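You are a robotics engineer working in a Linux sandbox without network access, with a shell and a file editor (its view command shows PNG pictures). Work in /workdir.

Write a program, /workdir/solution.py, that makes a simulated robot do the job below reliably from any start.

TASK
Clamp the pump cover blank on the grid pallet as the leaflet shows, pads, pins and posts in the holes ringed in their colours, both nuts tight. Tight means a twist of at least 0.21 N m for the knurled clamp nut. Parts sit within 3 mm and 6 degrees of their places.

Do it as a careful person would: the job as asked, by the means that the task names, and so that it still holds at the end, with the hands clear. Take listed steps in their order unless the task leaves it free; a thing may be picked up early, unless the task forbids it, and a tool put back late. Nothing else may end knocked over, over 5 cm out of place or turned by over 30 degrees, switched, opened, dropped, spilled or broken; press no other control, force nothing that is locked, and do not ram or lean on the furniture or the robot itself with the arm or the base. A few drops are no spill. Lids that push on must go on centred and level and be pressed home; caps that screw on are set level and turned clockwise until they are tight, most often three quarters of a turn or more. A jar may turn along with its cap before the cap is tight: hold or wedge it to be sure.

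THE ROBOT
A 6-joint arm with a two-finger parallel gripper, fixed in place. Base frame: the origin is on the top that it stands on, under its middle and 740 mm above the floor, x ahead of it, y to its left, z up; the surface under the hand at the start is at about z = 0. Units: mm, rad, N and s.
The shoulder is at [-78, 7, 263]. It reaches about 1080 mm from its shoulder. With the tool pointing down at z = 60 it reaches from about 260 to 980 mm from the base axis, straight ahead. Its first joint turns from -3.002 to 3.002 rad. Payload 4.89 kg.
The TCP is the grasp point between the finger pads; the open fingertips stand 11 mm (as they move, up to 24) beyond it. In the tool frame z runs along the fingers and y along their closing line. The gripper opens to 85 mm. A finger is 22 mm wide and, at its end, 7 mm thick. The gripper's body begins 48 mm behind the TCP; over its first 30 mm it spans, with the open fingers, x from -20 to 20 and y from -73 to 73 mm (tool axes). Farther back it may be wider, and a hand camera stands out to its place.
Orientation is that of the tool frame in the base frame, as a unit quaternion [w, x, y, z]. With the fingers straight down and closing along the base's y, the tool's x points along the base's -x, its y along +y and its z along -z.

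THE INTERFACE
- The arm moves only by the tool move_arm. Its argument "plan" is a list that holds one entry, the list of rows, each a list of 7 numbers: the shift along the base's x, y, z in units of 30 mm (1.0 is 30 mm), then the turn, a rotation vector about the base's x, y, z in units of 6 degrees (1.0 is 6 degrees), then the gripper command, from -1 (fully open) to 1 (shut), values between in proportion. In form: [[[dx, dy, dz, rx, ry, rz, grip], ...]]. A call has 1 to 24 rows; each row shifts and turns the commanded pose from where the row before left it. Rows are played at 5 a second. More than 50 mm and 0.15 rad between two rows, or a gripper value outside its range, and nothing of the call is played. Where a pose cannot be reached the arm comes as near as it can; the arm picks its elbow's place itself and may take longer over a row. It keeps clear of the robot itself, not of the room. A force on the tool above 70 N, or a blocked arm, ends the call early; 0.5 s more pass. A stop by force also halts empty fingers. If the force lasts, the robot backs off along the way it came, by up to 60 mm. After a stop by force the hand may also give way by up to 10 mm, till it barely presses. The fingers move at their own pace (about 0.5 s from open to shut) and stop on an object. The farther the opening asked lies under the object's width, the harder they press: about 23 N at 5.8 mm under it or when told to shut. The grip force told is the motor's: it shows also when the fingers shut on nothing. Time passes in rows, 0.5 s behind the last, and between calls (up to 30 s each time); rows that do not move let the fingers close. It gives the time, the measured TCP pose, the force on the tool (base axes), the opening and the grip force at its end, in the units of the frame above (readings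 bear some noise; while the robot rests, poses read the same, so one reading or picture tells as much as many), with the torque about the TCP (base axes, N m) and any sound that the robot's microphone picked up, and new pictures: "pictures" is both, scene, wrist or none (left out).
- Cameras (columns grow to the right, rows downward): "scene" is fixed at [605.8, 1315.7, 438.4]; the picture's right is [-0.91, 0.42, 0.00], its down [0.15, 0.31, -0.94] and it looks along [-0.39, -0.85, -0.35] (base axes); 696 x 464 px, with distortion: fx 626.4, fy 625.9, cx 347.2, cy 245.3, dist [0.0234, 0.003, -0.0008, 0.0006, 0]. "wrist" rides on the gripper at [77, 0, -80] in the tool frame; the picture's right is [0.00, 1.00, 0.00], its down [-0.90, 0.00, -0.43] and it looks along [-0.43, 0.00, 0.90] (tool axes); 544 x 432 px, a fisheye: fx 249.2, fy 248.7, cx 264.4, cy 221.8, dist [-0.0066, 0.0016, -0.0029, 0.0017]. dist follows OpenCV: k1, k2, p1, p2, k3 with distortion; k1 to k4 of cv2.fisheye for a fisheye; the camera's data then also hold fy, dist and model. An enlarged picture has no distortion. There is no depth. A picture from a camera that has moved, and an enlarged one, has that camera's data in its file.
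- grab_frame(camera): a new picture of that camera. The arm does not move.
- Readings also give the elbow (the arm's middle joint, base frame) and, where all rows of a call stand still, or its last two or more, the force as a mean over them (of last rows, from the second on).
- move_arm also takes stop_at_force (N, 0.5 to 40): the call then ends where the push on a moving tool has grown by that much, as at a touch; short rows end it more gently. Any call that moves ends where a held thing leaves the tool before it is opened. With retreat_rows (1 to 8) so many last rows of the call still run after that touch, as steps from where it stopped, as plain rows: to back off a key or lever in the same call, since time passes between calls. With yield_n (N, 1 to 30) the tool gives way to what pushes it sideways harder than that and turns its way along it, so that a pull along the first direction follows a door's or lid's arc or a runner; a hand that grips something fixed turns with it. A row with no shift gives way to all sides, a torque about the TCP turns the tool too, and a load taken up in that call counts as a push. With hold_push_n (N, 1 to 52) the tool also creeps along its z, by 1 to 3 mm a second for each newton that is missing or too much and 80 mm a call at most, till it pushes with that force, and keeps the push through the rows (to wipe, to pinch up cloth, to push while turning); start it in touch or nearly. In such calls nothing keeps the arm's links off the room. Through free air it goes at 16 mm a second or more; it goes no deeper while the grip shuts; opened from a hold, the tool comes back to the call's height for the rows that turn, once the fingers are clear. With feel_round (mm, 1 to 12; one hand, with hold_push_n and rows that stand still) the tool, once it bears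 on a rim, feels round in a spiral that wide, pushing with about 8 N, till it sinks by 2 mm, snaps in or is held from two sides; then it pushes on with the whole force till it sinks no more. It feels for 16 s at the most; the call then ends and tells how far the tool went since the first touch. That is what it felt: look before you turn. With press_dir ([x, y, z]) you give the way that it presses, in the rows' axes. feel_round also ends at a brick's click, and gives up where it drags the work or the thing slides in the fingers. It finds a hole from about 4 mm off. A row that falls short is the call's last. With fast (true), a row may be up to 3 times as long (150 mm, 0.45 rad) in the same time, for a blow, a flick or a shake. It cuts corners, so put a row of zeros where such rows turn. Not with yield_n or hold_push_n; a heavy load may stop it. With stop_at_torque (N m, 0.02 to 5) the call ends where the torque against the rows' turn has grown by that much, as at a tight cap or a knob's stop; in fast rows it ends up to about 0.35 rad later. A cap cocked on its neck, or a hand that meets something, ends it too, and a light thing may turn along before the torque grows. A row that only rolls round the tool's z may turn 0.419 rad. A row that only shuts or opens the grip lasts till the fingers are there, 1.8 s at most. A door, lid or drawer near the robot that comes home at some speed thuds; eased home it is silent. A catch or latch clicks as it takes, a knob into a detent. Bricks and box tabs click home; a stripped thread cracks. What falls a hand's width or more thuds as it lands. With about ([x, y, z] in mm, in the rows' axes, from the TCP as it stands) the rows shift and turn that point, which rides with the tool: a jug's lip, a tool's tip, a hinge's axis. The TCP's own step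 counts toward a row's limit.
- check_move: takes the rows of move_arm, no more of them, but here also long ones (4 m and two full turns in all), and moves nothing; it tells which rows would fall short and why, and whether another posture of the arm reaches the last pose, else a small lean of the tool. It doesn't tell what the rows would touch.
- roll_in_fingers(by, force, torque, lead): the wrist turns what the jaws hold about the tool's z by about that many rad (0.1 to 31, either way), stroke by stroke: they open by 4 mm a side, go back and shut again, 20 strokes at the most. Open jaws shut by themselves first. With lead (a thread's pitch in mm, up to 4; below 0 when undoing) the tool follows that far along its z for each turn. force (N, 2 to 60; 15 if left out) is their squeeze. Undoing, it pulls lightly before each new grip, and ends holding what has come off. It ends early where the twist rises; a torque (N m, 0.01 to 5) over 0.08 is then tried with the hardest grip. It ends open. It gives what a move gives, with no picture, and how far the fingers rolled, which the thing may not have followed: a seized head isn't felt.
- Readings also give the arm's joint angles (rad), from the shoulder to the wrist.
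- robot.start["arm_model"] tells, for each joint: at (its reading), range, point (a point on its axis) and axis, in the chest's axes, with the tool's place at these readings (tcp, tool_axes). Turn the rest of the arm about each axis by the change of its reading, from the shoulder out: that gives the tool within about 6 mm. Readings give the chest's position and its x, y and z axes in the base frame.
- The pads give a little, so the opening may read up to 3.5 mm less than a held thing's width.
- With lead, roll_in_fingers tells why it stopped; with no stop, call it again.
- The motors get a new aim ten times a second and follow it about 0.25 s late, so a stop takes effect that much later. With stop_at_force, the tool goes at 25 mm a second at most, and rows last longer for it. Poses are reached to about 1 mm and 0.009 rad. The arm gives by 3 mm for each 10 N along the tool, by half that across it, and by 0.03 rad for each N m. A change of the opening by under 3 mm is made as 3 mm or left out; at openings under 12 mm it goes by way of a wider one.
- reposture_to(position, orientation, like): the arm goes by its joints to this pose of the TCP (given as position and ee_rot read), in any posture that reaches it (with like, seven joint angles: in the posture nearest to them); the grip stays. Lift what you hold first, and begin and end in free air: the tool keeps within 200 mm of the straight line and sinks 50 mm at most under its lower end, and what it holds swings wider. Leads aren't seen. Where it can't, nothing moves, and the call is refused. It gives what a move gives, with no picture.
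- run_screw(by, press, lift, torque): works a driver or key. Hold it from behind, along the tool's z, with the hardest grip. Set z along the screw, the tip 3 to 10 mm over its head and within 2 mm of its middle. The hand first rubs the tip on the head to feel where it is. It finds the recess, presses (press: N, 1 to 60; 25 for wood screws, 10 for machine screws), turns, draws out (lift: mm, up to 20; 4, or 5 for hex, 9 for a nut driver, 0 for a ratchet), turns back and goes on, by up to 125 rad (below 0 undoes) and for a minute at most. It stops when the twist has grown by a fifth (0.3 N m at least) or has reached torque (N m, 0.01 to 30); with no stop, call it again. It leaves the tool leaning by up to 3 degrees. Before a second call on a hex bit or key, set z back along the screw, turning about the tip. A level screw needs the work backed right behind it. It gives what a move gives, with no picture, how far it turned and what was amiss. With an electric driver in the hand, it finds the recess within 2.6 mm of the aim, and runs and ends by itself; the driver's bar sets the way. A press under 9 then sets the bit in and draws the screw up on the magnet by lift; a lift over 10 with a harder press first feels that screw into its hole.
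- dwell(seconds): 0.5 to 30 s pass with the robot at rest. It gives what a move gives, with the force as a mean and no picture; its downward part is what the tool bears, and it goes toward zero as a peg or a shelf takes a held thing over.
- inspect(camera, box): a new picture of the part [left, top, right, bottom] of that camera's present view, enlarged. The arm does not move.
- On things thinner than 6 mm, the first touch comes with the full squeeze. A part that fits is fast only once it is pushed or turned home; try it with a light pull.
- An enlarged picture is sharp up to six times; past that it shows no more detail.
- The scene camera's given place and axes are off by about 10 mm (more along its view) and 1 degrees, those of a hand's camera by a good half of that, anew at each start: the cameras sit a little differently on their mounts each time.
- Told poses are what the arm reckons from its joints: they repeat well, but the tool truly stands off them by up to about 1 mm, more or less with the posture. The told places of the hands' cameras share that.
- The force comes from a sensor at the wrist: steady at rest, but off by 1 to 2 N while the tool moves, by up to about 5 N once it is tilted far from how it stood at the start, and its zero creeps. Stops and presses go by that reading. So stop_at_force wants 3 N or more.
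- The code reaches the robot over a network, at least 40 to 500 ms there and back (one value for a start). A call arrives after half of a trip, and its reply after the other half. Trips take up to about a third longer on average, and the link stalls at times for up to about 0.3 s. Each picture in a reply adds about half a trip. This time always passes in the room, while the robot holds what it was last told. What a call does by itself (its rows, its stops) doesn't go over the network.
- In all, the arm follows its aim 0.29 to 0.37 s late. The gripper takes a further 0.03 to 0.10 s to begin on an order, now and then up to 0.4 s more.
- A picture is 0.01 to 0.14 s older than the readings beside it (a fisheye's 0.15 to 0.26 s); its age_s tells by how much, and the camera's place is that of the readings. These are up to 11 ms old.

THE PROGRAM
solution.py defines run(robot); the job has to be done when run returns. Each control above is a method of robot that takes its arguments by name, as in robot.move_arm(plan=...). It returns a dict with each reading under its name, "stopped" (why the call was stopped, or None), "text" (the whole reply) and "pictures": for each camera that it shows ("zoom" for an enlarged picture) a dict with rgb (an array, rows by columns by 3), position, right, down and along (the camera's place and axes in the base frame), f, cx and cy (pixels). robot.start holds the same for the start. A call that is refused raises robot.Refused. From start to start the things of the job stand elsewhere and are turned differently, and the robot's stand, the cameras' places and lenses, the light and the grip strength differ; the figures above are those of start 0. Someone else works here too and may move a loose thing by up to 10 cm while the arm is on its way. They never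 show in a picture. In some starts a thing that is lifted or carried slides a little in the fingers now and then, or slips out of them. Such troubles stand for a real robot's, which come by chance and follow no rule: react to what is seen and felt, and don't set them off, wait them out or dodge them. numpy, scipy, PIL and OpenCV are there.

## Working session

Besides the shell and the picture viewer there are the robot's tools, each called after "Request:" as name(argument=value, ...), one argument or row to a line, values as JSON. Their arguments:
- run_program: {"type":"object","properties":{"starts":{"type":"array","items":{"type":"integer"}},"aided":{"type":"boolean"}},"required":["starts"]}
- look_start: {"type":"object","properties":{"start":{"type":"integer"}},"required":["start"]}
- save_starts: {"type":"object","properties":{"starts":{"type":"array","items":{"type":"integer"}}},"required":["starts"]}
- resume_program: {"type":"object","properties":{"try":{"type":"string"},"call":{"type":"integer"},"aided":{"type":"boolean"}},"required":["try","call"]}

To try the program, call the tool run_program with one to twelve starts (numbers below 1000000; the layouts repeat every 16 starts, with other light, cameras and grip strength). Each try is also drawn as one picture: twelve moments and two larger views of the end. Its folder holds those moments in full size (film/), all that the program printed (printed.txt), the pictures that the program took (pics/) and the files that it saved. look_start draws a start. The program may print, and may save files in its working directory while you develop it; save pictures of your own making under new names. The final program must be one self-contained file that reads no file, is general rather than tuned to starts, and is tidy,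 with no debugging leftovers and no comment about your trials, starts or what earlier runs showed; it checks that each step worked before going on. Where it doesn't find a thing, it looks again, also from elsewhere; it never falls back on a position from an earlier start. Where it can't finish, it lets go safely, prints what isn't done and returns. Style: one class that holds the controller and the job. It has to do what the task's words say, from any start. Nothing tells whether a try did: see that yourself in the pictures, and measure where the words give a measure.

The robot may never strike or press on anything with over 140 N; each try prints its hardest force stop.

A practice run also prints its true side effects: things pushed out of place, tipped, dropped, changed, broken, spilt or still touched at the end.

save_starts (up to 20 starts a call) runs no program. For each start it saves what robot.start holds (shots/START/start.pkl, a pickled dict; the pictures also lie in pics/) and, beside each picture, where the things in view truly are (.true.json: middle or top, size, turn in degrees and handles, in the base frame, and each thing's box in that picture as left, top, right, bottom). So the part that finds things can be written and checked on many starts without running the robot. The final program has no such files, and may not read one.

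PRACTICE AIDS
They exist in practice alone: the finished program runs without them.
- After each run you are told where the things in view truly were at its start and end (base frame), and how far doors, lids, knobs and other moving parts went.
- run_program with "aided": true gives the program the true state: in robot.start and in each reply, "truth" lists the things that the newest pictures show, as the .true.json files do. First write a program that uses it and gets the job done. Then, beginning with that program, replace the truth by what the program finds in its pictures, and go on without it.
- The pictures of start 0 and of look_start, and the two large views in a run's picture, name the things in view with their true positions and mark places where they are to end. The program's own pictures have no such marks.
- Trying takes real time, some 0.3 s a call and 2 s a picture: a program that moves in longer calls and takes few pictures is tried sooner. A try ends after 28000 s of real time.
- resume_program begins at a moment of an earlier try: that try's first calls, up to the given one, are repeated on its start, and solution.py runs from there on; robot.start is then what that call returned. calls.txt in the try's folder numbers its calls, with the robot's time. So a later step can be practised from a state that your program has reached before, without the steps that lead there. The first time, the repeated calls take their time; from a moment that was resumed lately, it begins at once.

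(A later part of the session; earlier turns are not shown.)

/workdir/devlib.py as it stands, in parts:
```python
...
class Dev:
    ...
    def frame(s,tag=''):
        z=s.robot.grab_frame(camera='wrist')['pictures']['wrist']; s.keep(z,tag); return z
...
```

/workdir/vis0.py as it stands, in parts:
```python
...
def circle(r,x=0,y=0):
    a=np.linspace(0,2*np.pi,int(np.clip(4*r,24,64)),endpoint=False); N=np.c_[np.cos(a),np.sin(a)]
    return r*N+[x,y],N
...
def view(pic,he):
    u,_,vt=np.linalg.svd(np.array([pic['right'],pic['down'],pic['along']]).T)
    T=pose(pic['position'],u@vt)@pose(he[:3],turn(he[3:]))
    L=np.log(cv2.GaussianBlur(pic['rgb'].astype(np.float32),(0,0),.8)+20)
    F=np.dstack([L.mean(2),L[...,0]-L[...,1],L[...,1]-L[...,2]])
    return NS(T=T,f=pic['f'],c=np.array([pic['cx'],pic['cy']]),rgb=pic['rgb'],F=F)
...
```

View /workdir/t.png

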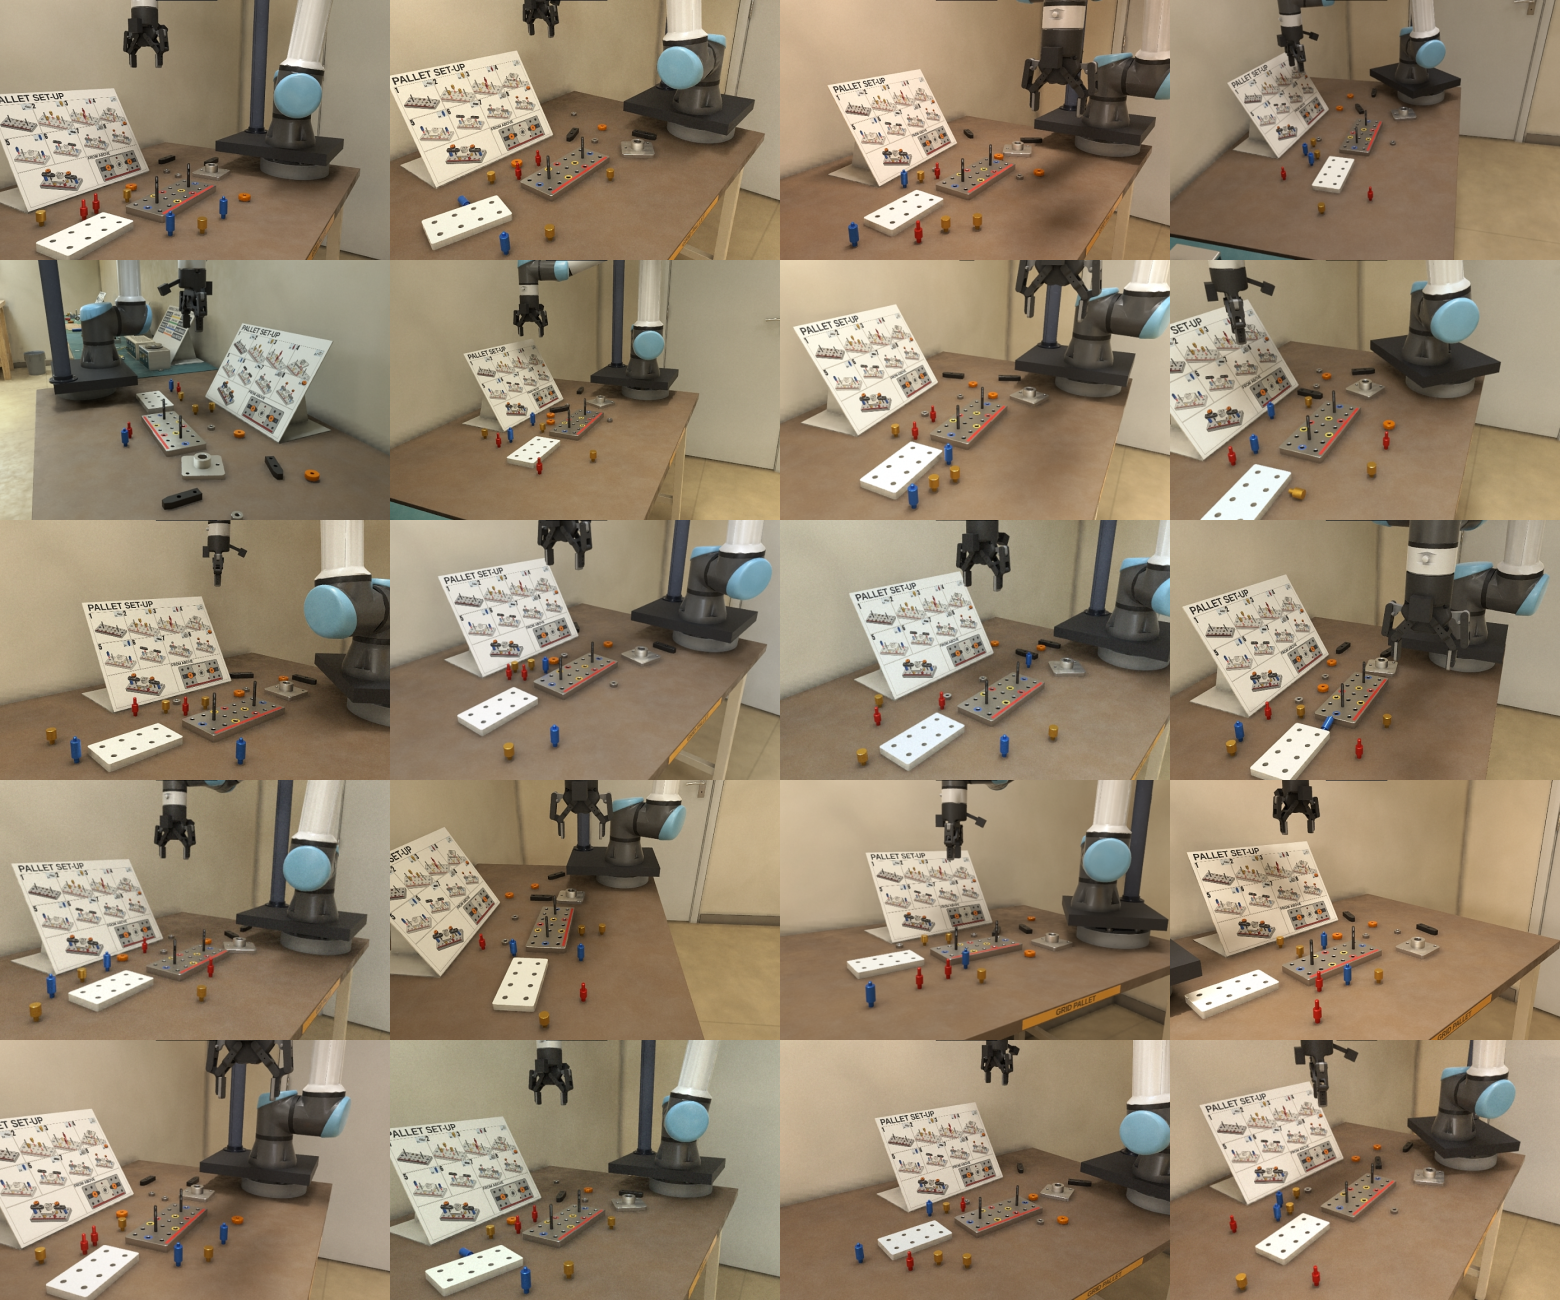

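```bash
cd /workdir
mkdir -p src
cat > src/00_head.py <<'E'
"""Clamps the pump cover blank on the grid pallet, step by step as the leaflet shows.

All things are found with the hand camera, by fitting their outlines to the edges in its pictures.
Poses are 4 x 4 matrices in the base frame (mm). A part's frame lies in the middle of its foot.
"""
from itertools import product
from types import SimpleNamespace as Record

import cv2
import numpy as np
from scipy.ndimage import gaussian_filter1d
from scipy.spatial.transform import Rotation

UP = np.array([0.0, 0.0, 1.0])

# The arm: its shoulder, its links, and the joint ranges in which it keeps off its own mast.
SHOULDER = np.array([60.0, 0.0, 263.0])
UPPER_ARM, FOREARM, SIDE_STEP, WRIST, HAND = 425.0, 392.0, 134.0, 100.0, 242.3
JOINTS_LOW = np.array([-1.82, -0.60, 0.25, -1.00, 0.35, -2.95])
JOINTS_HIGH = np.array([2.40, 1.80, 2.76, 4.60, 2.80, 2.95])
FULL_OPENING = 85.0

# The pallet's frame has x along its grid of holes and y away from its red stripe.
PITCH, DECK = 35.0, 18.0
RINGS = {"pad": [(-1, 1), (-1, -1), (1, 0)], "pin": [(0, 1), (1, -1)], "post": [(-3, 0), (3, 0)]}
STUDS, STUD_TOP = (-70.0, 70.0), 84.0
PEGS = tuple(RINGS)


class PalletJob:
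    """The controller and the job."""

    def __init__(self, robot):
        self.robot = robot
        self.shapes = self.make_shapes()
        self.things = [Record(kind="stand", pose=np.eye(4), loose=False)]
        self.pallet = None
        self.held = None
        self.camera_fix = np.eye(4)
        self.opening = FULL_OPENING
        self.note(robot.start)
        self.camera_mount = np.linalg.inv(self.tool) @ self.told_camera(robot.start["pictures"]["wrist"])

E
cat > src/10_geometry.py <<'E'
    # ------------------------------------------------------------------ geometry

    @staticmethod
    def pose(shift=(0, 0, 0), turn=(0, 0, 0)):
        """The pose with this origin and this rotation vector."""
        pose = np.eye(4)
        pose[:3, :3] = Rotation.from_rotvec(turn).as_matrix()
        pose[:3, 3] = shift
        return pose

    @staticmethod
    def carry(pose, points):
        """Points of a pose's frame in the outer frame; a stack of poses gives a stack of results."""
        if pose.ndim == 2:
            return points @ pose[:3, :3].T + pose[:3, 3]
        return points @ pose[:, :3, :3].transpose(0, 2, 1) + pose[:, None, :3, 3]

    @staticmethod
    def shifted(pose, shift):
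        moved = pose.copy()
        moved[..., :3, 3] += shift
        return moved

    @staticmethod
    def turn_between(start, end):
        return Rotation.from_matrix(end[:3, :3] @ start[:3, :3].T).as_rotvec()

    def hand_down(self, place, yaw, lean=0.0):
        """A tool pose that points down, turned by yaw and leaned about its closing line."""
        return self.pose(place, yaw * UP) @ self.pose(turn=(0, np.pi + lean, 0))

    @staticmethod
    def outline(corners, radius, spacing=2.0):
        """Points and outward normals round a convex polygon (anticlockwise) grown by radius."""
        corners = np.array(corners, float).reshape(-1, 2)
        sides = np.roll(corners, -1, axis=0) - corners
        facing = np.arctan2(-sides[:, 0], sides[:, 1])
        points, angles = [], []
        for corner, side, before, after in zip(corners, sides, np.roll(facing, 1), facing):
            sweep = (after - before) % (2 * np.pi) or 2 * np.pi
            count = max(round(sweep * radius / spacing), 24 * (len(corners) == 1))
            arc = before + sweep * (np.arange(count) + 0.5) / max(count, 1)
            count = round(np.linalg.norm(side) / spacing)
            along = (np.arange(count) + 0.5) / max(count, 1)
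            points += [np.tile(corner, (len(arc), 1)), corner + along[:, None] * side]
            angles += [arc, np.full(count, after)]
        angles = np.concatenate(angles)
        normals = np.c_[np.cos(angles), np.sin(angles)]
        return np.vstack(points) + radius * normals, normals

    def prism(self, outline, low, high):
        """A convex solid: its outline and heights, and the planes that bound it."""
        points, normals = outline
        sides = np.unique(np.c_[normals, 0 * points[:, 0], (points * normals).sum(1)].round(4), axis=0)
        planes = np.vstack([sides, [0, 0, 1, high], [0, 0, -1, -low]])
        return Record(points=points, normals=normals, low=low, high=high, planes=planes)

    def cylinder(self, radius, low, high, x=0.0, y=0.0):
        return self.prism(self.outline([x, y], radius), low, high)

    def block(self, xs, ys, zs, radius=0.0, spacing=3.0):
        left, right, near, far = xs[0] + radius, xs[1] - radius, ys[0] + radius, ys[1] - radius
        corners = [(left, near), (right, near), (right, far), (left, far)]
        return self.prism(self.outline(corners, radius, spacing), *zs)

    def make_shapes(self):
        """Every kind of thing as convex solids, with the holes and rings on them as marks."""
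        cylinder, block = self.cylinder, self.block

        def shape(solids, marks=(), berth=1.5, **more):
            marks = [(self.outline([x, y], radius), z) for x, y, z, radius in marks]
            corners = np.vstack([np.c_[s.points, np.full(len(s.points), z)]
                                 for s in solids for z in (s.low, s.high)])
            middle = (corners.min(0) + corners.max(0)) / 2
            size = np.linalg.norm(corners - middle, axis=1).max()
            return Record(solids=solids, marks=marks, berth=berth, corners=corners, middle=middle,
                          size=size, **more)

        holes = [(i * PITCH, j * PITCH, DECK, 5.3) for i in range(-3, 4) for j in (-1, 0, 1)
                 if (abs(i), j) != (2, 0)]
        rings = [(i * PITCH, j * PITCH, DECK, 9.2) for places in RINGS.values() for i, j in places]
        arm = self.outline([(-40, -11), (26, -11), (40, -6), (40, 6), (26, 11), (-40, 11)], 0)
        wedge = self.outline([(-96.5, 0), (96.5, 0), (38.5, 265)], 0, 10)
        return {
            "stand": shape([block((-170, 170), (-190, 130), (60, 100), spacing=50),
                            cylinder(115, 0, 60), cylinder(80, 100, 330, *SHOULDER[:2])], berth=8),
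            "leaflet": shape([self.prism(wedge, -210, 210)], berth=12),
            "pallet": shape([block((-125, 125), (-58, 52), (0, DECK))]
                            + [cylinder(4, DECK, STUD_TOP, x) for x in STUDS], holes + rings),
            "holder": shape([block((-85, 85), (-45, 45), (0, 17))]),
            "pad": shape([cylinder(4.9, 1, 12.6), cylinder(9.9, 12.6, 31.9)]),
            "pin": shape([cylinder(4.8, 1, 12.6), cylinder(7.95, 12.6, 29.9), cylinder(3.95, 29.9, 46.5)]),
            "post": shape([cylinder(4.85, 1, 12.5), cylinder(8.95, 12.5, 43.9), cylinder(3.5, 43.9, 50.5)]),
            "blank": shape([block((-45, 45), (-48, 48), (0, 11.8), 8), cylinder(19.85, 11.8, 33.9)],
                           [(0, 0, 33.9, 10.8), (0, 35, 11.8, 4.2), (35, -35, 11.8, 4.2)]),
            "arm": shape([self.prism(arm, 0, 16)], [(6, 0, 16, 4.6), (-29, 0, 16, 4.1)]),
            "washer": shape([cylinder(10.9, 0, 9.7)], [(0, 0, 9.7, 4.4)]),
            "nut": shape([cylinder(15, 3, 13.5)], [(0, 0, 13.5, 4.3)]),
        }

    def distance(self, thing, points):
        """How far the points are from a thing; negative inside it."""
        local = self.carry(np.linalg.inv(thing.pose), points)
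        nearest = np.full(points.shape[:-1], np.inf)
        for solid in self.shapes[thing.kind].solids:
            beyond = local @ solid.planes[:, :3].T - solid.planes[:, 3]
            aside, along = beyond[..., :-2].max(-1), beyond[..., -2:].max(-1)
            outside = np.hypot(aside.clip(0), along.clip(0))
            nearest = np.minimum(nearest, outside + np.maximum(aside, along).clip(max=0))
        return nearest

    @staticmethod
    def hidden(solids, points, eye, grown=-0.15):
        """Which points have one of the solids between them and the eye."""
        hidden = np.zeros(len(points), bool)
        for solid in solids:
            gap = solid.planes[:, 3] + grown - points @ solid.planes[:, :3].T
            rate = (eye - points) @ solid.planes[:, :3].T
            leaving = rate > -1e-9
            share = gap / np.where(leaving, rate.clip(1e-9), rate)
            hidden |= np.where(leaving, 0, share).max(1) < np.where(leaving, share, 1).min(1)
        return hidden

    def contour(self, kind, pose, eye):
        """Points and tangents of the edges that a thing shows to the eye."""
        shape = self.shapes[kind]
        eye = self.carry(np.linalg.inv(pose), eye)
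        rims, points, tangents = [(*outline, z) for outline, z in shape.marks], [], []
        for solid in shape.solids:
            facing = ((eye[:2] - solid.points) * solid.normals).sum(1)
            front = facing > 0
            for z, face_seen in (solid.low, eye[2] < solid.low), (solid.high, eye[2] > solid.high):
                rims.append((solid.points[front | face_seen], solid.normals[front | face_seen], z))
            for i in np.flatnonzero(front != np.roll(front, 1)):
                if solid.normals[i] @ solid.normals[i - 1] > 0.9:
                    z = np.arange(solid.low + 1, solid.high - 0.5, 2.0)
                    grazed = solid.points[i if abs(facing[i]) < abs(facing[i - 1]) else i - 1]
                    points.append(np.c_[np.tile(grazed, (len(z), 1)), z])
                    tangents.append(np.tile(UP, (len(z), 1)))
        for rim, normals, z in rims:
            points.append(np.c_[rim, np.full(len(rim), z)])
            tangents.append(np.c_[-normals[:, 1], normals[:, 0], np.zeros(len(rim))])
        points, tangents = np.vstack(points), np.vstack(tangents)
        shown = ~self.hidden(shape.solids, points, eye)
        return self.carry(pose, points[shown]), tangents[shown] @ pose[:3, :3].T

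E
cat > src/20_arm.py <<'E'
    # ------------------------------------------------------------------ the arm and its room

    @staticmethod
    def joints(tools):
        """The joint angles for a stack of tool poses; not a number where there are none."""
        x, y, z = (tools[:, :3, i] for i in range(3))
        wrist = tools[:, :3, 3] - HAND * z - SHOULDER
        with np.errstate(invalid="ignore", divide="ignore"):
            pan = np.arctan2(wrist[:, 1], wrist[:, 0]) - np.arcsin(SIDE_STEP / np.hypot(*wrist[:, :2].T))
            ahead = np.c_[np.cos(pan), np.sin(pan), 0 * pan]
            left = np.cross(UP, ahead)
            back = np.cross(left, z)
            back /= np.linalg.norm(back, axis=1, keepdims=True)
            out, up = ((wrist + WRIST * back) * ahead).sum(1), (wrist + WRIST * back)[:, 2]
            elbow = np.arccos((out ** 2 + up ** 2 - UPPER_ARM ** 2 - FOREARM ** 2) / (2 * UPPER_ARM * FOREARM))
        lift = np.arctan2(out, up) - np.arctan2(FOREARM * np.sin(elbow), UPPER_ARM + FOREARM * np.cos(elbow))
        pitch = lift + elbow + np.arctan2(-back[:, 2], -(back * ahead).sum(1))
        swing = np.arccos((z * left).sum(1).clip(-1, 1))
        return np.c_[pan, lift, elbow, pitch, swing, np.arctan2(-(y * back).sum(1), (x * back).sum(1))]

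    @staticmethod
    def posture(joints):
        """The tool poses for a stack of joint angles, with the places of the arm's links."""
        pan, lift, elbow, pitch, swing, roll = joints.T[:, :, None]
        ahead = np.hstack([np.cos(pan), np.sin(pan), 0 * pan])
        left = np.cross(UP, ahead)
        bend = SHOULDER + UPPER_ARM * (np.sin(lift) * ahead + np.cos(lift) * UP)
        forearm = bend + FOREARM * (np.sin(lift + elbow) * ahead + np.cos(lift + elbow) * UP)
        back = -np.cos(pitch - lift - elbow) * ahead - np.sin(pitch - lift - elbow) * UP
        wrist = forearm + SIDE_STEP * left - WRIST * back
        z = np.cos(swing) * left + np.sin(swing) * np.cross(back, left)
        x = np.cos(roll) * back + np.sin(roll) * np.cross(z, back)
        tools = np.tile(np.eye(4), (len(joints), 1, 1))
        tools[:, :3] = np.stack([x, np.cross(z, x), z, wrist + HAND * z], axis=2)
        links = [wrist, wrist + 0.5 * WRIST * back, wrist + WRIST * back, forearm + 0.5 * SIDE_STEP * left]
        links += [forearm + share * (bend - forearm) for share in (0, 0.2, 0.4)]
        return Record(tools=tools, links=np.stack(links, axis=1), left=left, bend=bend)

    @staticmethod
    def fingertip(opening):
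        """How far the fingertips stand beyond the TCP at this opening."""
        return 11 + 57.15 * (np.sqrt(1 - (opening / 114.3 - 0.094) ** 2) - 0.76)

    def hand_balls(self, opening):
        """The hand as balls (x, y, z, radius) in the tool frame."""
        tip, half = self.fingertip(opening), opening / 2
        balls = [(0, 0, z, 42) for z in (-115, -150, -190)]
        balls += [(0, 0, -70, 24), (84, 0, -88, 27), (50, 0, -105, 20), (-42, 0, -86, 22), (-42, 0, -105, 22)]
        for side in -1, 1:
            balls += [(x, side * (half + 3.5), tip - z, 3.7) for x in (-8, -3, 3, 8) for z in (3.2, 9, 15)]
            balls += [(x, side * (half + 7), tip - z, 7.5) for x in (-4, 4) for z in (23, 33)]
            balls += [(x, side * (half + 14), tip - z, 14.5) for x in (-6, 6) for z in (50, 66)]
            balls += [(0, side * (half / 2 + 14), -75, 24)]
        return np.array(balls)

    def room(self, tools, opening, ignore=(), load=None):
        """The least gap (mm, up to 30) round the arm at each tool pose; negative where it cannot be.

        load holds points of a carried part in the tool frame.
        """
        joints = self.joints(tools)
        valid = ((joints > JOINTS_LOW) & (joints < JOINTS_HIGH)).all(1)
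        room = np.full(len(tools), -100.0)
        if not valid.any():
            return room
        arm, balls = self.posture(joints[valid]), self.hand_balls(opening)
        if load is not None:
            balls = np.vstack([balls, np.c_[load, np.full(len(load), 3.0)]])
        centres = np.concatenate([self.carry(tools[valid], balls[:, :3]), arm.links], axis=1)
        radii = np.r_[balls[:, 3], np.full(arm.links.shape[1], 60.0)]
        gaps = np.minimum(30.0, centres[..., 2] - radii + np.where(radii < 10, 30, -10))
        for thing in self.things:
            if not any(thing is other for other in (self.held, *ignore)):
                shape = self.shapes[thing.kind]
                middle = self.carry(thing.pose, shape.middle)
                near = np.linalg.norm(centres - middle, axis=2) < shape.size + radii + shape.berth + 30
                gap = self.distance(thing, centres[near]) - radii[np.nonzero(near)[1]] - shape.berth
                gaps[near] = np.minimum(gaps[near], gap)
        for start, end in ((SHOULDER + 0 * arm.left, SHOULDER + 160 * arm.left),
                           (SHOULDER + 138 * arm.left, arm.bend + 138 * arm.left)):
            link, offsets = (end - start)[:, None], centres[:, :len(balls) + 1] - start[:, None]
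            share = ((offsets * link).sum(2) / (link ** 2).sum(2)).clip(0, 1)
            gap = np.linalg.norm(offsets - share[..., None] * link, axis=2) - radii[:len(balls) + 1] - 75
            gaps[:, :len(balls) + 1] = np.minimum(gaps[:, :len(balls) + 1], gap)
        room[valid] = gaps.min(1)
        return room

    def room_along(self, starts, shifts, opening, ignore=(), load=None):
        """The least room on straight moves that begin at a stack of tool poses."""
        steps = int(np.linalg.norm(shifts, axis=-1).max() / 15) + 2
        room = np.full(len(starts), 30.0)
        for share in np.linspace(0, 1, steps):
            free = room > -5
            moved = self.shifted(starts, share * shifts)[free]
            room[free] = np.minimum(room[free], self.room(moved, opening, ignore, load))
        return room

    def load_points(self, kind, grip):
        """A sparse set of points on a part that sits in the hand at the pose grip."""
        corners = self.shapes[kind].corners
        return self.carry(grip, corners[::len(corners) // 40 + 1])

    def effort(self, tools, start=None):
        """How far the joints have to turn to get to each tool pose."""
        start = self.joints((self.tool if start is None else start)[None])
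        return np.nan_to_num(abs(self.joints(tools) - start) @ [2, 1, 1, 1, 1, 0.5], nan=20)

    # ------------------------------------------------------------------ moving

    def note(self, reading):
        """Takes over a reading of the robot."""
        w, x, y, z = reading["ee_rot"]
        self.reading = reading
        self.tool = self.pose(reading["position"], Rotation.from_quat([x, y, z, w]).as_rotvec())
        return reading

    def row(self, shift=(0, 0, 0), turn=(0, 0, 0)):
        grip = 1 - 2 * self.opening / FULL_OPENING
        return [float(value) for value in (*np.divide(shift, 30), *np.degrees(turn) / 6, grip)]

    def rows(self, poses, step):
        """The rows that lead from where the tool is through the poses, in steps of at most step mm."""
        rows = []
        for start, end in zip([self.tool, *poses], poses):
            shift, turn = end[:3, 3] - start[:3, 3], self.turn_between(start, end)
            count = int(max(np.linalg.norm(shift) / step, np.linalg.norm(turn) / 0.14)) + 1
            rows += [self.row(shift / count, turn / count)] * count
        return rows

    def play(self, rows, **options):
        """Plays rows and tells whether a stop ended them early."""
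        for first in range(0, len(rows), 24):
            if self.note(self.robot.move_arm(plan=[rows[first:first + 24]], **options))["stopped"]:
                return True
        return False

    def move(self, *poses, step=45.0):
        """Goes through the poses in free air and checks that the tool has arrived."""
        stopped = self.play(self.rows(poses, step) + [self.row()])
        if stopped or np.linalg.norm(self.tool[:3, 3] - poses[-1][:3, 3]) > 6 \
                or np.linalg.norm(self.turn_between(self.tool, poses[-1])) > 0.06:
            raise RuntimeError(f"a move ended early: {self.reading['stopped'] or 'out of reach'}")

    def touch(self, pose, force):
        """Goes slowly toward a pose and tells whether the tool met something on the way."""
        return self.play(self.rows([pose], 3.0), stop_at_force=force)

    def set_opening(self, opening):
        self.opening = float(min(opening, FULL_OPENING))
        self.play([self.row()] * 5)

    def accepted(self, poses):
        """Asks the robot whether it can go through the poses without meeting itself."""
        poses = [poses[i] for i in np.unique(np.linspace(0, len(poses) - 1, 24).round().astype(int))]
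        rows = [self.row(end[:3, 3] - start[:3, 3], self.turn_between(start, end))
                for start, end in zip([self.tool, *poses], poses)]
        return "would fall short" not in self.robot.check_move(plan=[rows])["text"]

    def sweep(self, start, end):
        """The tool poses on the way from start to end with all joints turning evenly."""
        first, last = self.joints(np.array([start, end]))
        if np.isnan(first + last).any():
            return None
        count = int(max(np.linalg.norm(end[:3, 3] - start[:3, 3]) / 25, abs(last - first).max() / 0.1)) + 1
        return self.posture(np.linspace(first, last, count + 1)[1:]).tools

    def route(self, goal, then=()):
        """A free way to the goal, or None: back off, cross over, come in. then is to follow it."""
        load = self.held and self.load_points(self.held.kind, self.held.grip)
        opening = self.reading["width"]
        ends = self.room(np.array([self.tool, goal]), opening, load=load)
        asked = 0
        for lifts in sorted(product((0, 60, 130, 220, 320), repeat=2), key=sum):
            for slant in 0, 1:
                out, over = (self.shifted(end, lift * (UP - slant * (UP + end[:3, 2])))
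                             for end, lift in zip((self.tool, goal), lifts))
                legs = [self.sweep(self.tool, out), self.sweep(out, over), self.sweep(over, goal)]
                if any(leg is None for leg in legs):
                    continue
                first, middle, last = (self.room(leg, opening, load=load) for leg in legs)
                leaving = not lifts[0] or first.min() > min(ends[0] - 1, 5)
                if leaving and middle.min() > 10 and last.min() > min(ends[1] - 1, 5):
                    way = list(np.vstack(legs))
                    if self.accepted(way + list(then)):
                        return way
                    asked += 1
                    if asked == 2:
                        return None
        return None

    def travel(self, goals, then=lambda index: ()):
        """Goes to the first of the goals that has a free way to it, and gives its index."""
        for index, goal in enumerate(goals[:12]):
            way = self.route(goal, then(index))
            if way is not None:
                self.move(*way)
                return index
        raise RuntimeError("no free way leads there")

E
cat > src/30_camera.py <<'E'
    # ------------------------------------------------------------------ taking pictures

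    @staticmethod
    def told_camera(picture):
        u, _, v = np.linalg.svd(np.array([picture["right"], picture["down"], picture["along"]]).T)
        return np.vstack([np.c_[u @ v, picture["position"]], [0, 0, 0, 1]])

    def make_view(self, picture):
        """A picture with its camera's data, as log brightness and two log colour ratios."""
        logs = np.log(cv2.GaussianBlur(picture["rgb"].astype(np.float32), (0, 0), 0.8) + 12)
        image = np.dstack([logs.mean(2), logs[..., 0] - logs[..., 1], logs[..., 1] - logs[..., 2]])
        told = self.told_camera(picture)
        return Record(image=image, told=told, camera=told @ self.camera_fix, lens=picture, tool=self.tool,
                      opening=self.reading["width"])

    def project(self, view, points):
        """The pixels at which points appear in a view."""
        local = self.carry(np.linalg.inv(view.camera), points)
        lens = view.lens
        if lens.get("model") == "fisheye":
            aside = np.hypot(local[..., :1], local[..., 1:2]).clip(1e-9)
            angle = np.arctan2(aside, local[..., 2:]).clip(max=1.4)
            scale = angle * np.polyval([*lens["dist"][3::-1], 1], angle ** 2) / aside
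        else:
            scale = 1 / local[..., 2:].clip(1e-3)
        return local[..., :2] * scale * [lens["f"], lens.get("fy", lens["f"])] + [lens["cx"], lens["cy"]]

    def hand_solids(self, opening):
        tip, half = self.fingertip(opening), opening / 2
        solids = [self.block((-25, 25), (-half - 30, half + 30), (-200, -45), spacing=50)]
        for side in -1, 1:
            solids.append(self.block((-11, 11), sorted((side * half, side * (half + 12))), (-60, tip), spacing=9))
            solids.append(self.block((-20, 20), sorted((side * (half + 2), side * (half + 30))), (-60, tip - 38),
                                     spacing=20))
        return solids

    def visible(self, view, points, ignore=()):
        """Which points lie in the picture with neither the hand nor a known thing in front of them."""
        pixels, eye = self.project(view, points), view.camera[:3, 3]
        shown = ((pixels > 4) & (pixels < np.array(view.image.shape[1::-1]) - 5)).all(1)
        screens = [(view.tool, self.hand_solids(view.opening))]
        screens += [(thing.pose, self.shapes[thing.kind].solids) for thing in self.things
                    if not any(thing is other for other in ignore)]
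        for pose, solids in screens:
            inverse = np.linalg.inv(pose)
            shown[shown] = ~self.hidden(solids, self.carry(inverse, points[shown]), self.carry(inverse, eye))
        return shown

    def wide_view(self):
        return self.make_view(self.robot.grab_frame(camera="wrist")["pictures"]["wrist"])

    def close_view(self, point, radius):
        """An enlarged picture of what lies within radius of a point."""
        lens = self.robot.start["pictures"]["wrist"]
        whole = Record(camera=self.tool @ self.camera_mount @ self.camera_fix, lens=lens)
        size = np.array(lens["rgb"].shape[1::-1])
        half = lens["f"] * np.arctan(radius / np.linalg.norm(point - whole.camera[:3, 3]))
        half = int(np.clip(half, 46, 150))
        left, top = (self.project(whole, point) - half).clip(0, size - 2 * half).astype(int).tolist()
        box = [left, top, left + 2 * half, top + 2 * half]
        return self.make_view(self.robot.inspect(camera="wrist", box=box)["pictures"]["zoom"])

    def look_at(self, point, distance, radius, slant=0.0, bearing=None, yaw=None):
        """Brings the camera to that distance from a point and takes a close view of it.

        It looks as nearly as it can at the given slant from straight down, toward the given bearing,
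        and with the tool at the given yaw.
        """
        yaws = np.arange(12) * np.pi / 6
        leans = [(0.0, 0.0)] + list(product((0.2, 0.4, 0.6, 0.8), yaws))
        tools, costs = [], []
        for lean, toward in leans:
            tilt = self.pose(turn=lean * np.array([np.sin(toward), -np.cos(toward), 0]))
            cost = 10 * abs(lean - slant) + (0 if bearing is None else 4 * (1 - np.cos(toward - bearing)))
            for spin in yaws:
                tools.append(tilt @ self.hand_down((0, 0, 0), spin))
                costs.append(cost + (0 if yaw is None else 6 * (1 - np.cos(spin - yaw))))
        tools = np.array(tools)
        ray = np.array([-0.1, 0, 0.995])
        tools[:, :3, 3] = point - tools[:, :3, :3] @ (self.camera_mount[:3, 3] + distance * ray)
        eyes = (tools @ self.camera_mount)[:, :3, 3]
        usable = self.room(tools, self.reading["width"]) > 15
        for thing in self.things:
            if thing.kind in ("stand", "leaflet"):
                inverse = np.linalg.inv(thing.pose)
                usable &= ~self.hidden(self.shapes[thing.kind].solids, self.carry(inverse, eyes),
                                       self.carry(inverse, point), grown=0)
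        order = np.argsort(costs + 0.5 * self.effort(tools))
        self.travel(tools[order[usable[order]]])
        return self.close_view(point, radius)

E
cat > src/99_tail.py <<'E'

def run(robot):
    PalletJob(robot).run()
E
cat > build.sh <<'E'
#!/bin/sh
cd /workdir && cat src/*.py > job.py && python3 -c "import job" && wc -l job.py
E
chmod +x build.sh; ./build.sh
cat > dev.py <<'E'
"""dev helpers: offline robot stub, truth, recording"""
import pickle,numpy as np,cv2,json,os,time
from types import SimpleNamespace as Record
import job
from job import UP
NAMES={'rest pad':'pad','locating pin':'pin','heel post':'post','pump cover blank':'blank','clamp arm':'arm','thick washer':'washer','knurled clamp nut':'nut','grid pallet':'pallet','pallet leaflet':'leaflet'}
LAY=pickle.load(open('/workdir/layouts.pkl','rb'))
P=job.PalletJob.pose
def thing(t):
    k=NAMES.get(t['name'],'holder'); a=np.radians(t['yaw']); c=np.array(t['centre'],float)
    if k=='leaflet': T=P([c[0],c[1],0],a*UP)@P(turn=np.pi/2*UP)@P(turn=(np.pi/2,0,0))
    elif k=='pallet': T=P([c[0],c[1],0],a*UP)@P((0,3,0))
    elif k=='arm': T=P([c[0],c[1],0],(a+np.pi)*UP)
    else: T=P([c[0],c[1],0],a*UP)
    return Record(kind=k,pose=T,loose=k not in('leaflet','pallet','holder'),truth=t)
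def truth(layout):
    out=[]
    for t in LAY[layout].values():
        x=thing(t)
        if not any(o.kind==x.kind and np.linalg.norm(o.pose[:3,3]-x.pose[:3,3])<15 for o in out): out.append(x)
    if not any(o.kind=='holder' for o in out):
        out.append(Record(kind='holder',pose=[o for o in out if o.kind=='pallet'][0].pose@P((-260,25,0)),loose=False,truth={}))
    return out
class Stub:
    def __init__(s,n=0): s.start=pickle.load(open(f'/workdir/shots/{n}/start.pkl','rb'))
    def check_move(s,plan): return {'text':'every row is in reach'}
def startno():
    return int(os.path.basename(os.getcwd()).split('start')[1].split('_')[0])
E
python3 - <<'E'
import sys; sys.path.insert(0,'/workdir')
from dev import *
np.set_printoptions(suppress=True,precision=2,linewidth=200)
for n in (0,3,5,12,44):
    j=job.PalletJob(Stub(n)); q=j.joints(j.tool[None]); print(q,j.reading['joint angles'],abs(j.posture(q).tools[0]-j.tool).max(),j.camera_mount[:3,3])
print([ (t['name'],t['yaw'],t['size']) for k in (0,1,4) for t in LAY[k].values() if 'leaf' in t['name'] or 'hold' in t['name'] or 'pallet' in t['name']])
B=pickle.load(open('bound.pkl','rb')); print(len(B),B[0])
job.JOINTS_LOW[:]=-9; job.JOINTS_HIGH[:]=9
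for b in B:
    T=np.eye(4);T[:3,:3]=b[1];T[:3,3]=b[0]; q=j.joints(T[None])[0]
    if q[2]<2.75 and q[0]>-1.82 and 'body' in b[2]: print(b[0].round(),q,j.room(T[None],85))
E
```

```text
482 job.py
[[1.52 0.13 1.73 1.86 1.57 1.52]] [1.522, 0.134, 0.0, 1.73, 1.864, 1.571, 1.522] 1.7053025658242404e-13 [ 77.3   -0.55 -80.5 ]
[[-0.17  0.22  1.82  2.03  1.58 -0.16]] [-0.168, 0.216, 0.0, 1.817, 2.026, 1.578, -0.164] 1.1368683772161603e-13 [ 77.59  -0.04 -80.54]
[[-1.41  0.    1.97  1.97  1.57 -1.41]] [-1.414, 0.003, 0.0, 1.969, 1.972, 1.569, -1.414] 1.1368683772161603e-13 [ 76.94  -0.5  -80.55]
[[-0.26  0.2   1.88  2.08  1.57 -0.26]] [-0.257, 0.195, 0.0, 1.881, 2.075, 1.573, -0.257] 2.2737367544323206e-13 [ 77.46   0.39 -80.45]
[[-0.18  0.13  1.9   2.03  1.57 -0.18]] [-0.18, 0.133, 0.0, 1.897, 2.03, 1.571, -0.18] 1.4210854715202004e-14 [ 76.6   0.4 -80.4]
[('pallet leaflet', 94.0, [420.0, 193.0, 265.0]), ('grid pallet', 90.0, [250.0, 110.0, 84.0]), ('pallet leaflet', 177.0, [420.0, 193.0, 265.0]), ('grid pallet', 180.0, [250.0, 110.0, 84.0]), ('pin holder', 180.0, [170.0, 90.0, 17.0]), ('pallet leaflet', -141.0, [420.0, 193.0, 265.0]), ('grid pallet', -135.0, [250.0, 110.0, 84.0]), ('grid pallet', -135.0, [250.0, 110.0, 84.0])]
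313 (array([ 235.  , -318.92,   30.  ]), array([[-0.67,  0.55, -0.51],
       [ 0.73,  0.32, -0.61],
       [-0.17, -0.77, -0.61]]), "the arm would meet the robot's body", array([-0.92,  0.91,  2.53,  3.72,  2.45, -0.15]), 0.0, array([-1.,  0.,  0.]))
[ 235. -319.   30.] [-0.92  0.91  2.53  3.72  2.45 -0.15] [-15.3]
[ 133. -306.   30.] [-1.38  0.53  2.62  3.18  2.1  -0.06] [-9.47]
[167. -85. 250.] [-1.38 -0.72  2.48  1.36  1.76  0.4 ] [1.53]
[190. -34.  80.] [-0.84  0.21  2.58  1.94  1.82 -0.22] [-24.35]
[ 150. -296.   30.] [-1.19  0.69  2.64  3.39  2.29 -0.3 ] [-20.45]
[222. 114. 150.] [ 0.02 -0.54  2.72  2.02  1.67 -0.23] [-4.12]
[203. 121. 250.] [-0.07 -0.46  2.38  1.36  1.59  1.21] [12.98]
[268. -96. 250.] [-1.45 -0.4   2.39  1.3   1.32  0.38] [11.4]
[  43. -271.   40.] [-1.81  0.34  2.52  2.52  1.94 -1.56] [21.49]
[ 120. -140.  250.] [-1.15 -0.8   2.62  1.71  2.17 -1.39] [-0.71]
[ 178. -282.   40.] [-1.06  0.66  2.64  3.32  2.34 -1.94] [7.34]
[  76. -312.   80.] [-1.35  0.83  2.72  3.91  2.45 -0.87] [11.15]
[183. -83. 250.] [-0.56 -0.91  2.67  1.76  2.18  0.5 ] [-19.18]
[ 156. -265.   40.] [-1.6   0.32  2.46  2.35  1.69 -1.88] [18.83]
[  50. -340.   30.] [-1.69  0.87  2.72  4.03  2.02 -2.03] [6.5]
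[ 213. -109.   30.] [-1.4   0.43  2.52  2.1   1.58 -0.26] [-22.15]
[285.  81. 250.] [-0.75 -0.86  2.54  1.44  1.24 -0.53] [-11.28]
[ 100. -255.   40.] [-1.35  0.51  2.68  3.04  2.24  0.36] [-33.18]
[  88. -308.   40.] [-1.42  0.69  2.68  3.53  2.25  0.55] [-6.02]
[190.  74.  80.] [0.36 0.24 2.57 2.04 2.04 0.04] [-21.86]
[ 262. -109.   40.] [-1.45  0.42  2.52  2.05  1.35 -1.68] [-36.26]
[ -28. -288.   80.] [-1.71  0.81  2.75  3.9   2.42 -2.25] [0.78]
[300.  63. 250.] [-0.92 -0.5   2.46  1.28  1.17 -1.89] [-4.12]
[279. 149. 250.] [-0.4  -0.97  2.62  1.67  1.2   1.38] [7.41]
[ 175. -287.   25.] [-1.64  0.37  2.71  3.08  1.57  1.01] [21.67]
[157.  48.  30.] [-0.02  0.44  2.66  2.26  1.93  0.44] [-21.54]
[ 214. -258.   25.] [-1.5   0.37  2.73  3.1   1.57  0.84] [2.01]
[252. 193. 250.] [-0.39 -0.49  2.48  1.31  1.06  0.84] [2.71]
[237.   2. 250.] [-0.76 -0.28  2.33  1.25  1.61 -1.68] [11.27]
[ 172. -172.  250.] [-1.8  -0.8   2.51  1.54  1.51  1.03] [13.42]
[ 196. -131.  250.] [-1.57 -1.    2.57  1.56  1.56 -0.08] [-11.68]
[ 158. -290.   25.] [-1.7   0.37  2.72  3.09  1.57 -2.05] [22.46]
[158. -96. 150.] [-1.1  -0.33  2.66  1.84  1.95  1.01] [2.94]
[290.  17. 150.] [-1.01 -0.4   2.67  1.77  1.28  1.64] [7.41]
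[ 130. -465.   80.] [-1.42  0.84  2.44  4.04  2.17 -2.17] [12.79]
[194. -18. 150.] [-0.26 -0.16  2.61  1.81  2.07 -0.95] [3.76]
[ 209. -207.   30.] [-1.33  0.36  2.47  2.31  1.73  0.75] [-13.14]
[167. -11. 250.] [-0.51 -0.65  2.5   1.34  1.96  0.24] [-4.41]
[ 173. -281.   40.] [-1.65  0.29  2.72  3.01  1.57  0.77] [18.68]
[ 180. -330.   40.] [-1.3   0.85  2.71  4.04  2.03 -1.99] [12.73]
[241. -61. 250.] [-1.11 -0.99  2.57  1.58  1.57 -0.01] [-10.68]
[ 203. -266.   25.] [-1.54  0.34  2.67  2.91  1.57  0.82] [12.81]
[ 201. -125.  250.] [-1.41 -0.74  2.49  1.54  1.63 -1.33] [15.58]
[ 145. -429.   25.] [-1.5   0.81  2.53  3.87  1.91  0.03] [12.43]
[ 197. -212.   40.] [-1.79  0.33  2.53  2.19  1.39 -1.34] [-4.46]
[174.   7. 250.] [-0.06 -0.78  2.57  1.47  2.09  0.66] [-15.63]
[ 150. -319.   40.] [-1.46  0.56  2.72  3.54  1.91 -0.01] [-10.98]
[218.  35. 150.] [-0.48 -0.38  2.64  1.78  1.7   1.68] [16.54]
[ 247. -172.   30.] [-1.44  0.26  2.67  2.54  1.45 -1.62] [-8.28]
[ 174. -287.   30.] [-1.64  0.35  2.71  3.05  1.57  1.09] [20.46]
[ 163. -273.   30.] [-1.06  0.6   2.5   2.73  2.39  1.59] [-8.38]
[257.   8. 250.] [-0.81 -0.59  2.43  1.41  1.51  0.71] [15.]
[247. 172. 250.] [-0.5  -0.58  2.5   1.26  1.11 -1.  ] [-11.54]
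[ 178. -160.   80.] [-1.01  0.29  2.48  2.05  2.08  1.3 ] [-4.51]
[257.  -5. 150.] [-0.82 -0.64  2.74  1.91  1.54 -1.1 ] [8.49]
[167. -37. 150.] [-0.37 -0.27  2.7   1.84  2.13  0.88] [-7.15]
[ 199. -266.   30.] [-1.58  0.3   2.61  2.71  1.54  0.79] [17.29]
[242.  43. 250.] [-0.44 -0.88  2.54  1.59  1.64  1.2 ] [10.]
[ 256. -111.  250.] [-1.48 -0.42  2.39  1.34  1.36 -1.84] [9.7]
[  63. -295.   25.] [-1.57  0.57  2.65  3.19  2.15  0.66] [4.39]
[200. -11. 150.] [-0.31 -0.36  2.69  1.9   2.   -1.08] [8.23]
[243. -46. 250.] [-1.03 -1.    2.57  1.57  1.57  0.28] [-10.43]
[171. -10. 150.] [-0.49 -0.1   2.58  1.66  1.96 -1.13] [-10.71]
[305. -66. 150.] [-1.51 -0.13  2.64  1.66  1.11  1.13] [6.53]
[ 206. -177.   30.] [-1.22  0.29  2.72  2.77  1.81 -2.21] [-23.31]
[245.  47. 150.] [-0.74 -0.11  2.54  1.62  1.47 -1.56] [14.91]
```

```bash
cd /workdir; cat >> dev.py <<'E'
class Spy:
    """wraps the robot and records pictures with truth"""
    def __init__(s,robot):
        s.r=robot; s.start=robot.start; s.Refused=robot.Refused; s.truth=robot.start.get('truth'); s.calls=0
    def __getattr__(s,name):
        f=getattr(s.r,name)
        def call(**k):
            out=f(**k); s.calls+=1
            if out.get('truth') is not None: s.truth=out['truth']
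            return out
        return call
E
cat > solution.py <<'E'
import sys; sys.path.insert(0,'/workdir')
from dev import *
class J(job.PalletJob):
    def make_view(s,pic):
        v=super().make_view(pic); s.log.append(dict(tag=s.tag,pic=pic,tool=s.tool,opening=v.opening,truth=s.robot.truth)); return v
def run(robot):
    j=J(Spy(robot)); j.log=[]; n=startno()
    try:
        j.move(j.shifted(j.tool,max(0,340-j.tool[2,3])*UP))
        d=j.tool[:2,3]-job.SHOULDER[:2]; a=np.arctan2(d[1],d[0])
        j.travel([j.hand_down((60+430*np.cos(a),430*np.sin(a),380),a)])
        j.tag='first'; j.wide_view()
        j.things+=truth(n%16); pal=[t for t in j.things if t.kind=='pallet'][0].pose
        py=np.arctan2(pal[1,0],pal[0,0]); top=j.carry(pal,np.array([0,0,18.]))
        j.travel([j.hand_down(j.carry(pal,np.array([0,v,400.])),py+np.pi/2+k) for k in (0,.4,-.4,np.pi) for v in (40,)])
        j.tag='leaflet'; j.wide_view()
        j.tag='cal'
        for k,sl in ((0,0),(1,0),(2,0),(3,0),(0,.4),(2,.4)):
            j.look_at(top,260,135,slant=sl,yaw=py+k*np.pi/2+.4,bearing=(py+np.pi/2+(k-1)*.9) if sl else None)
        j.tag='survey'
        u,v=np.meshgrid(np.arange(-520,521,40),np.arange(-280,361,40)); S=j.carry(pal,np.c_[u.ravel(),v.ravel(),u.ravel()*0+8.])
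        r=np.linalg.norm(S[:,:2]-[60,0],axis=1); ok=(r<880)&(r>125)&(S[:,0]>-140)
        lf=[t for t in j.things if t.kind=='leaflet'][0]; ok&=j.distance(lf,S)>10
        S=S[ok]; un=S
        for it in range(12):
            if not len(un): break
            w=np.exp(-np.linalg.norm(un-top,axis=1)/250)
            t=S[((np.linalg.norm(S[:,None]-un,axis=2)<160)@w).argmax()]
            seen=np.linalg.norm(un-t,axis=1)<60
            try:
                V=j.look_at(t,400,200)
                seen|=np.all([j.visible(V,un+o,[x for x in j.things if x.kind not in('stand','leaflet')]) for o in([30,0,0],[-30,0,0],[0,30,0],[0,-30,0])],0)
            except RuntimeError as e: print(e,t)
            un=un[~seen]; print(t.round(),len(un),np.degrees(np.arccos(-j.tool[2,2])).round(),end=';')
    finally:
        pickle.dump(j.log,open('log.pkl','wb')); print('calls',j.robot.calls,'t',j.reading['time'])
E
```

```text
(no output)
```

Request:
run_program(
  starts=[10,13],
  aided=true,
)

```text
start 10: the program ran to its end; ended at 113 s after 68 calls; force stops 0; side effects: none; picture: runs/012_start10/film.png
truly, at the start (base frame, mm): rest pad middle [856.0, -55.0, 16.0], turned 108.0 degrees; rest pad middle [553.0, -305.0, 16.0], turned -97.0 degrees; rest pad middle [594.0, -331.0, 16.0], turned -20.0 degrees; locating pin middle [610.0, -274.0, 24.0], turned 93.0 degrees; locating pin middle [635.0, -310.0, 24.0], turned -105.0 degrees; heel post middle [771.0, -13.0, 26.0], turned 133.0 degrees; heel post middle [542.0, -259.0, 26.0], turned 113.0 degrees; pump cover blank middle [279.0, -96.0, 17.0], turned 167.0 degrees; clamp arm middle [168.0, -70.0, 8.0], turned -98.0 degrees; thick washer middle [424.0, -290.0, 5.0], turned -68.0 degrees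; clamp arm middle [201.0, -427.0, 8.0], turned -131.0 degrees; thick washer middle [483.0, -62.0, 5.0], turned 92.0 degrees; knurled clamp nut middle [478.0, -286.0, 7.0], turned 133.0 degrees; knurled clamp nut middle [265.0, -232.0, 7.0], turned 171.0 degrees; grid pallet middle [500.0, -172.0, 42.0], turned 180.0 degrees; pin holder middle [760.0, -200.0, 9.0], turned 180.0 degrees
truly, at the end (base frame, mm): rest pad middle [856.0, -55.0, 16.0], turned 108.0 degrees; rest pad middle [553.0, -305.0, 16.0], turned -97.0 degrees; rest pad middle [594.0, -331.0, 16.0], turned -20.0 degrees; locating pin middle [610.0, -274.0, 24.0], turned 93.0 degrees; locating pin middle [635.0, -310.0, 24.0], turned -105.0 degrees; heel post middle [771.0, -13.0, 26.0], turned 133.0 degrees; heel post middle [542.0, -259.0, 26.0], turned 113.0 degrees; pump cover blank middle [279.0, -96.0, 17.0], turned 167.0 degrees; clamp arm middle [168.0, -70.0, 8.0], turned -98.0 degrees; thick washer middle [424.0, -290.0, 5.0], turned -68.0 degrees; clamp arm middle [201.0, -427.0, 8.0], turned -131.0 degrees; thick washer middle [483.0, -62.0, 5.0], turned 92.0 degrees; knurled clamp nut middle [478.0, -286.0, 7.0], turned 133.0 degrees; knurled clamp nut middle [265.0, -232.0, 7.0], turned 171.0 degrees; pin holder middle [760.0, -200.0, 9.0], turned 180.0 degrees; pallet leaflet middle [467.0, -465.0, 133.0], turned 180.0 degrees
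[ 500. -175.    8.] 206 0.0;[780. -55.   8.] 144 0.0;[ 180. -255.    8.] 85 1.0;[300.  25.   8.] 66 11.0;[ 780. -415.    8.] 49 0.0;[  60. -135.    8.] 36 46.0;[ 100. -455.    8.] 15 0.0;[220. -15.   8.] 14 11.0;[ 780. -415.    8.] 14 0.0;[ 780. -415.    8.] 14 0.0;[ 780. -415.    8.] 14 0.0;[ 780. -415.    8.] 14 0.0;calls 68 t 112.9

start 13: the program ran to its end; ended at 92 s after 62 calls; force stops 0; side effects: none; picture: runs/012_start13/film.png
truly, at the start (base frame, mm): rest pad middle [584.0, -69.0, 16.0], turned 12.0 degrees; rest pad middle [832.0, -269.0, 16.0], turned 61.0 degrees; rest pad middle [661.0, -352.0, 16.0], turned 147.0 degrees; locating pin middle [454.0, -126.0, 24.0], turned 132.0 degrees; locating pin middle [403.0, -387.0, 24.0], turned -69.0 degrees; heel post middle [576.0, -359.0, 26.0], turned 113.0 degrees; heel post middle [754.0, -334.0, 26.0], turned -29.0 degrees; pump cover blank middle [196.0, -178.0, 17.0], turned -147.0 degrees; clamp arm middle [83.0, -263.0, 8.0], turned -124.0 degrees; thick washer middle [373.0, -338.0, 5.0], turned 7.0 degrees; clamp arm middle [-52.0, -277.0, 8.0], turned -177.0 degrees; thick washer middle [220.0, -427.0, 5.0], turned 177.0 degrees; knurled clamp nut middle [492.0, -390.0, 7.0], turned -31.0 degrees; knurled clamp nut middle [203.0, -293.0, 7.0], turned -21.0 degrees; pallet leaflet middle [467.0, -528.0, 133.0], turned -179.0 degrees; grid pallet middle [400.0, -222.0, 42.0], turned 180.0 degrees
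truly, at the end (base frame, mm): rest pad middle [584.0, -69.0, 16.0], turned 12.0 degrees; rest pad middle [832.0, -269.0, 16.0], turned 61.0 degrees; rest pad middle [661.0, -352.0, 16.0], turned 147.0 degrees; locating pin middle [454.0, -126.0, 24.0], turned 132.0 degrees; locating pin middle [403.0, -387.0, 24.0], turned -69.0 degrees; heel post middle [576.0, -359.0, 26.0], turned 113.0 degrees; heel post middle [754.0, -334.0, 26.0], turned -29.0 degrees; pump cover blank middle [196.0, -178.0, 17.0], turned -147.0 degrees; clamp arm middle [83.0, -263.0, 8.0], turned -124.0 degrees; thick washer middle [373.0, -338.0, 5.0], turned 7.0 degrees; clamp arm middle [-52.0, -277.0, 8.0], turned -177.0 degrees; thick washer middle [220.0, -427.0, 5.0], turned 177.0 degrees; knurled clamp nut middle [492.0, -390.0, 7.0], turned -31.0 degrees; knurled clamp nut middle [203.0, -293.0, 7.0], turned -21.0 degrees; pallet leaflet middle [467.0, -528.0, 133.0], turned -179.0 degrees; grid pallet middle [400.0, -222.0, 42.0], turned 180.0 degrees
[ 400. -225.    8.] 250 0.0;[ 680. -105.    8.] 173 0.0;[ 120. -345.    8.] 104 0.0;[200. -65.   8.] 88 12.0;[   0. -145.    8.] 71 46.0;[ 760. -385.    8.] 48 0.0;[ 320. -425.    8.] 45 0.0;[ -40. -465.    8.] 29 12.0;no free way leads there [ -40. -105.    8.]
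[ -40. -105.    8.] 26 12.0;[ 320. -425.    8.] 26 0.0;[ 320. -425.    8.] 26 0.0;[ 320. -425.    8.] 26 0.0;calls 62 t 92.3
```

```bash
cd /workdir; cat > showlog.py <<'E'
import sys; from dev import *
def load(run):
    n=int(run.split('start')[1].split('_')[0].strip('/')); log=pickle.load(open(f'/workdir/runs/{run}/log.pkl','rb'))
    j=job.PalletJob(Stub(0)); V=[]
    for e in log:
        j.tool=e['tool']; j.reading=dict(width=e['opening']); v=j.make_view(e['pic']); v.tag=e['tag']; v.truth=e.get('truth'); v.entry=e; V.append(v)
    return j,V,n
def draw(j,v,things,col=(0,255,0),im=None):
    im=v.lens['rgb'][...,::-1].copy() if im is None else im
    for t in things:
        p=j.contour(t.kind,t.pose,v.camera[:3,3])[0]
        for q in j.project(v,p):
            if abs(q).max()<2000: cv2.circle(im,(int(q[0]*16),int(q[1]*16)),12,col,-1,cv2.LINE_AA,4)
    return im
def sheet(ims,cols=4,size=400,name='/workdir/t.png'):
    ims=[cv2.resize(np.pad(i,((0,max(i.shape[:2])-i.shape[0]),(0,max(i.shape[:2])-i.shape[1]),(0,0))),(size,size),interpolation=cv2.INTER_AREA) for i in ims]
    ims+=[ims[0]*0]*(-len(ims)%cols); cv2.imwrite(name,np.vstack([np.hstack(ims[i:i+cols]) for i in range(0,len(ims),cols)]))
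if __name__=='__main__':
    j,V,n=load(sys.argv[1]); idx=eval(sys.argv[2]) if len(sys.argv)>2 else range(len(V))
    sheet([draw(j,V[i],[t for t in j.things+truth(n%16) if t.kind in('stand','leaflet')]) for i in idx])
E
python3 showlog.py 012_start10 "[0,1,2,6,8,9,10,11,12,13,14,15]"
```

```text
(no output)
```

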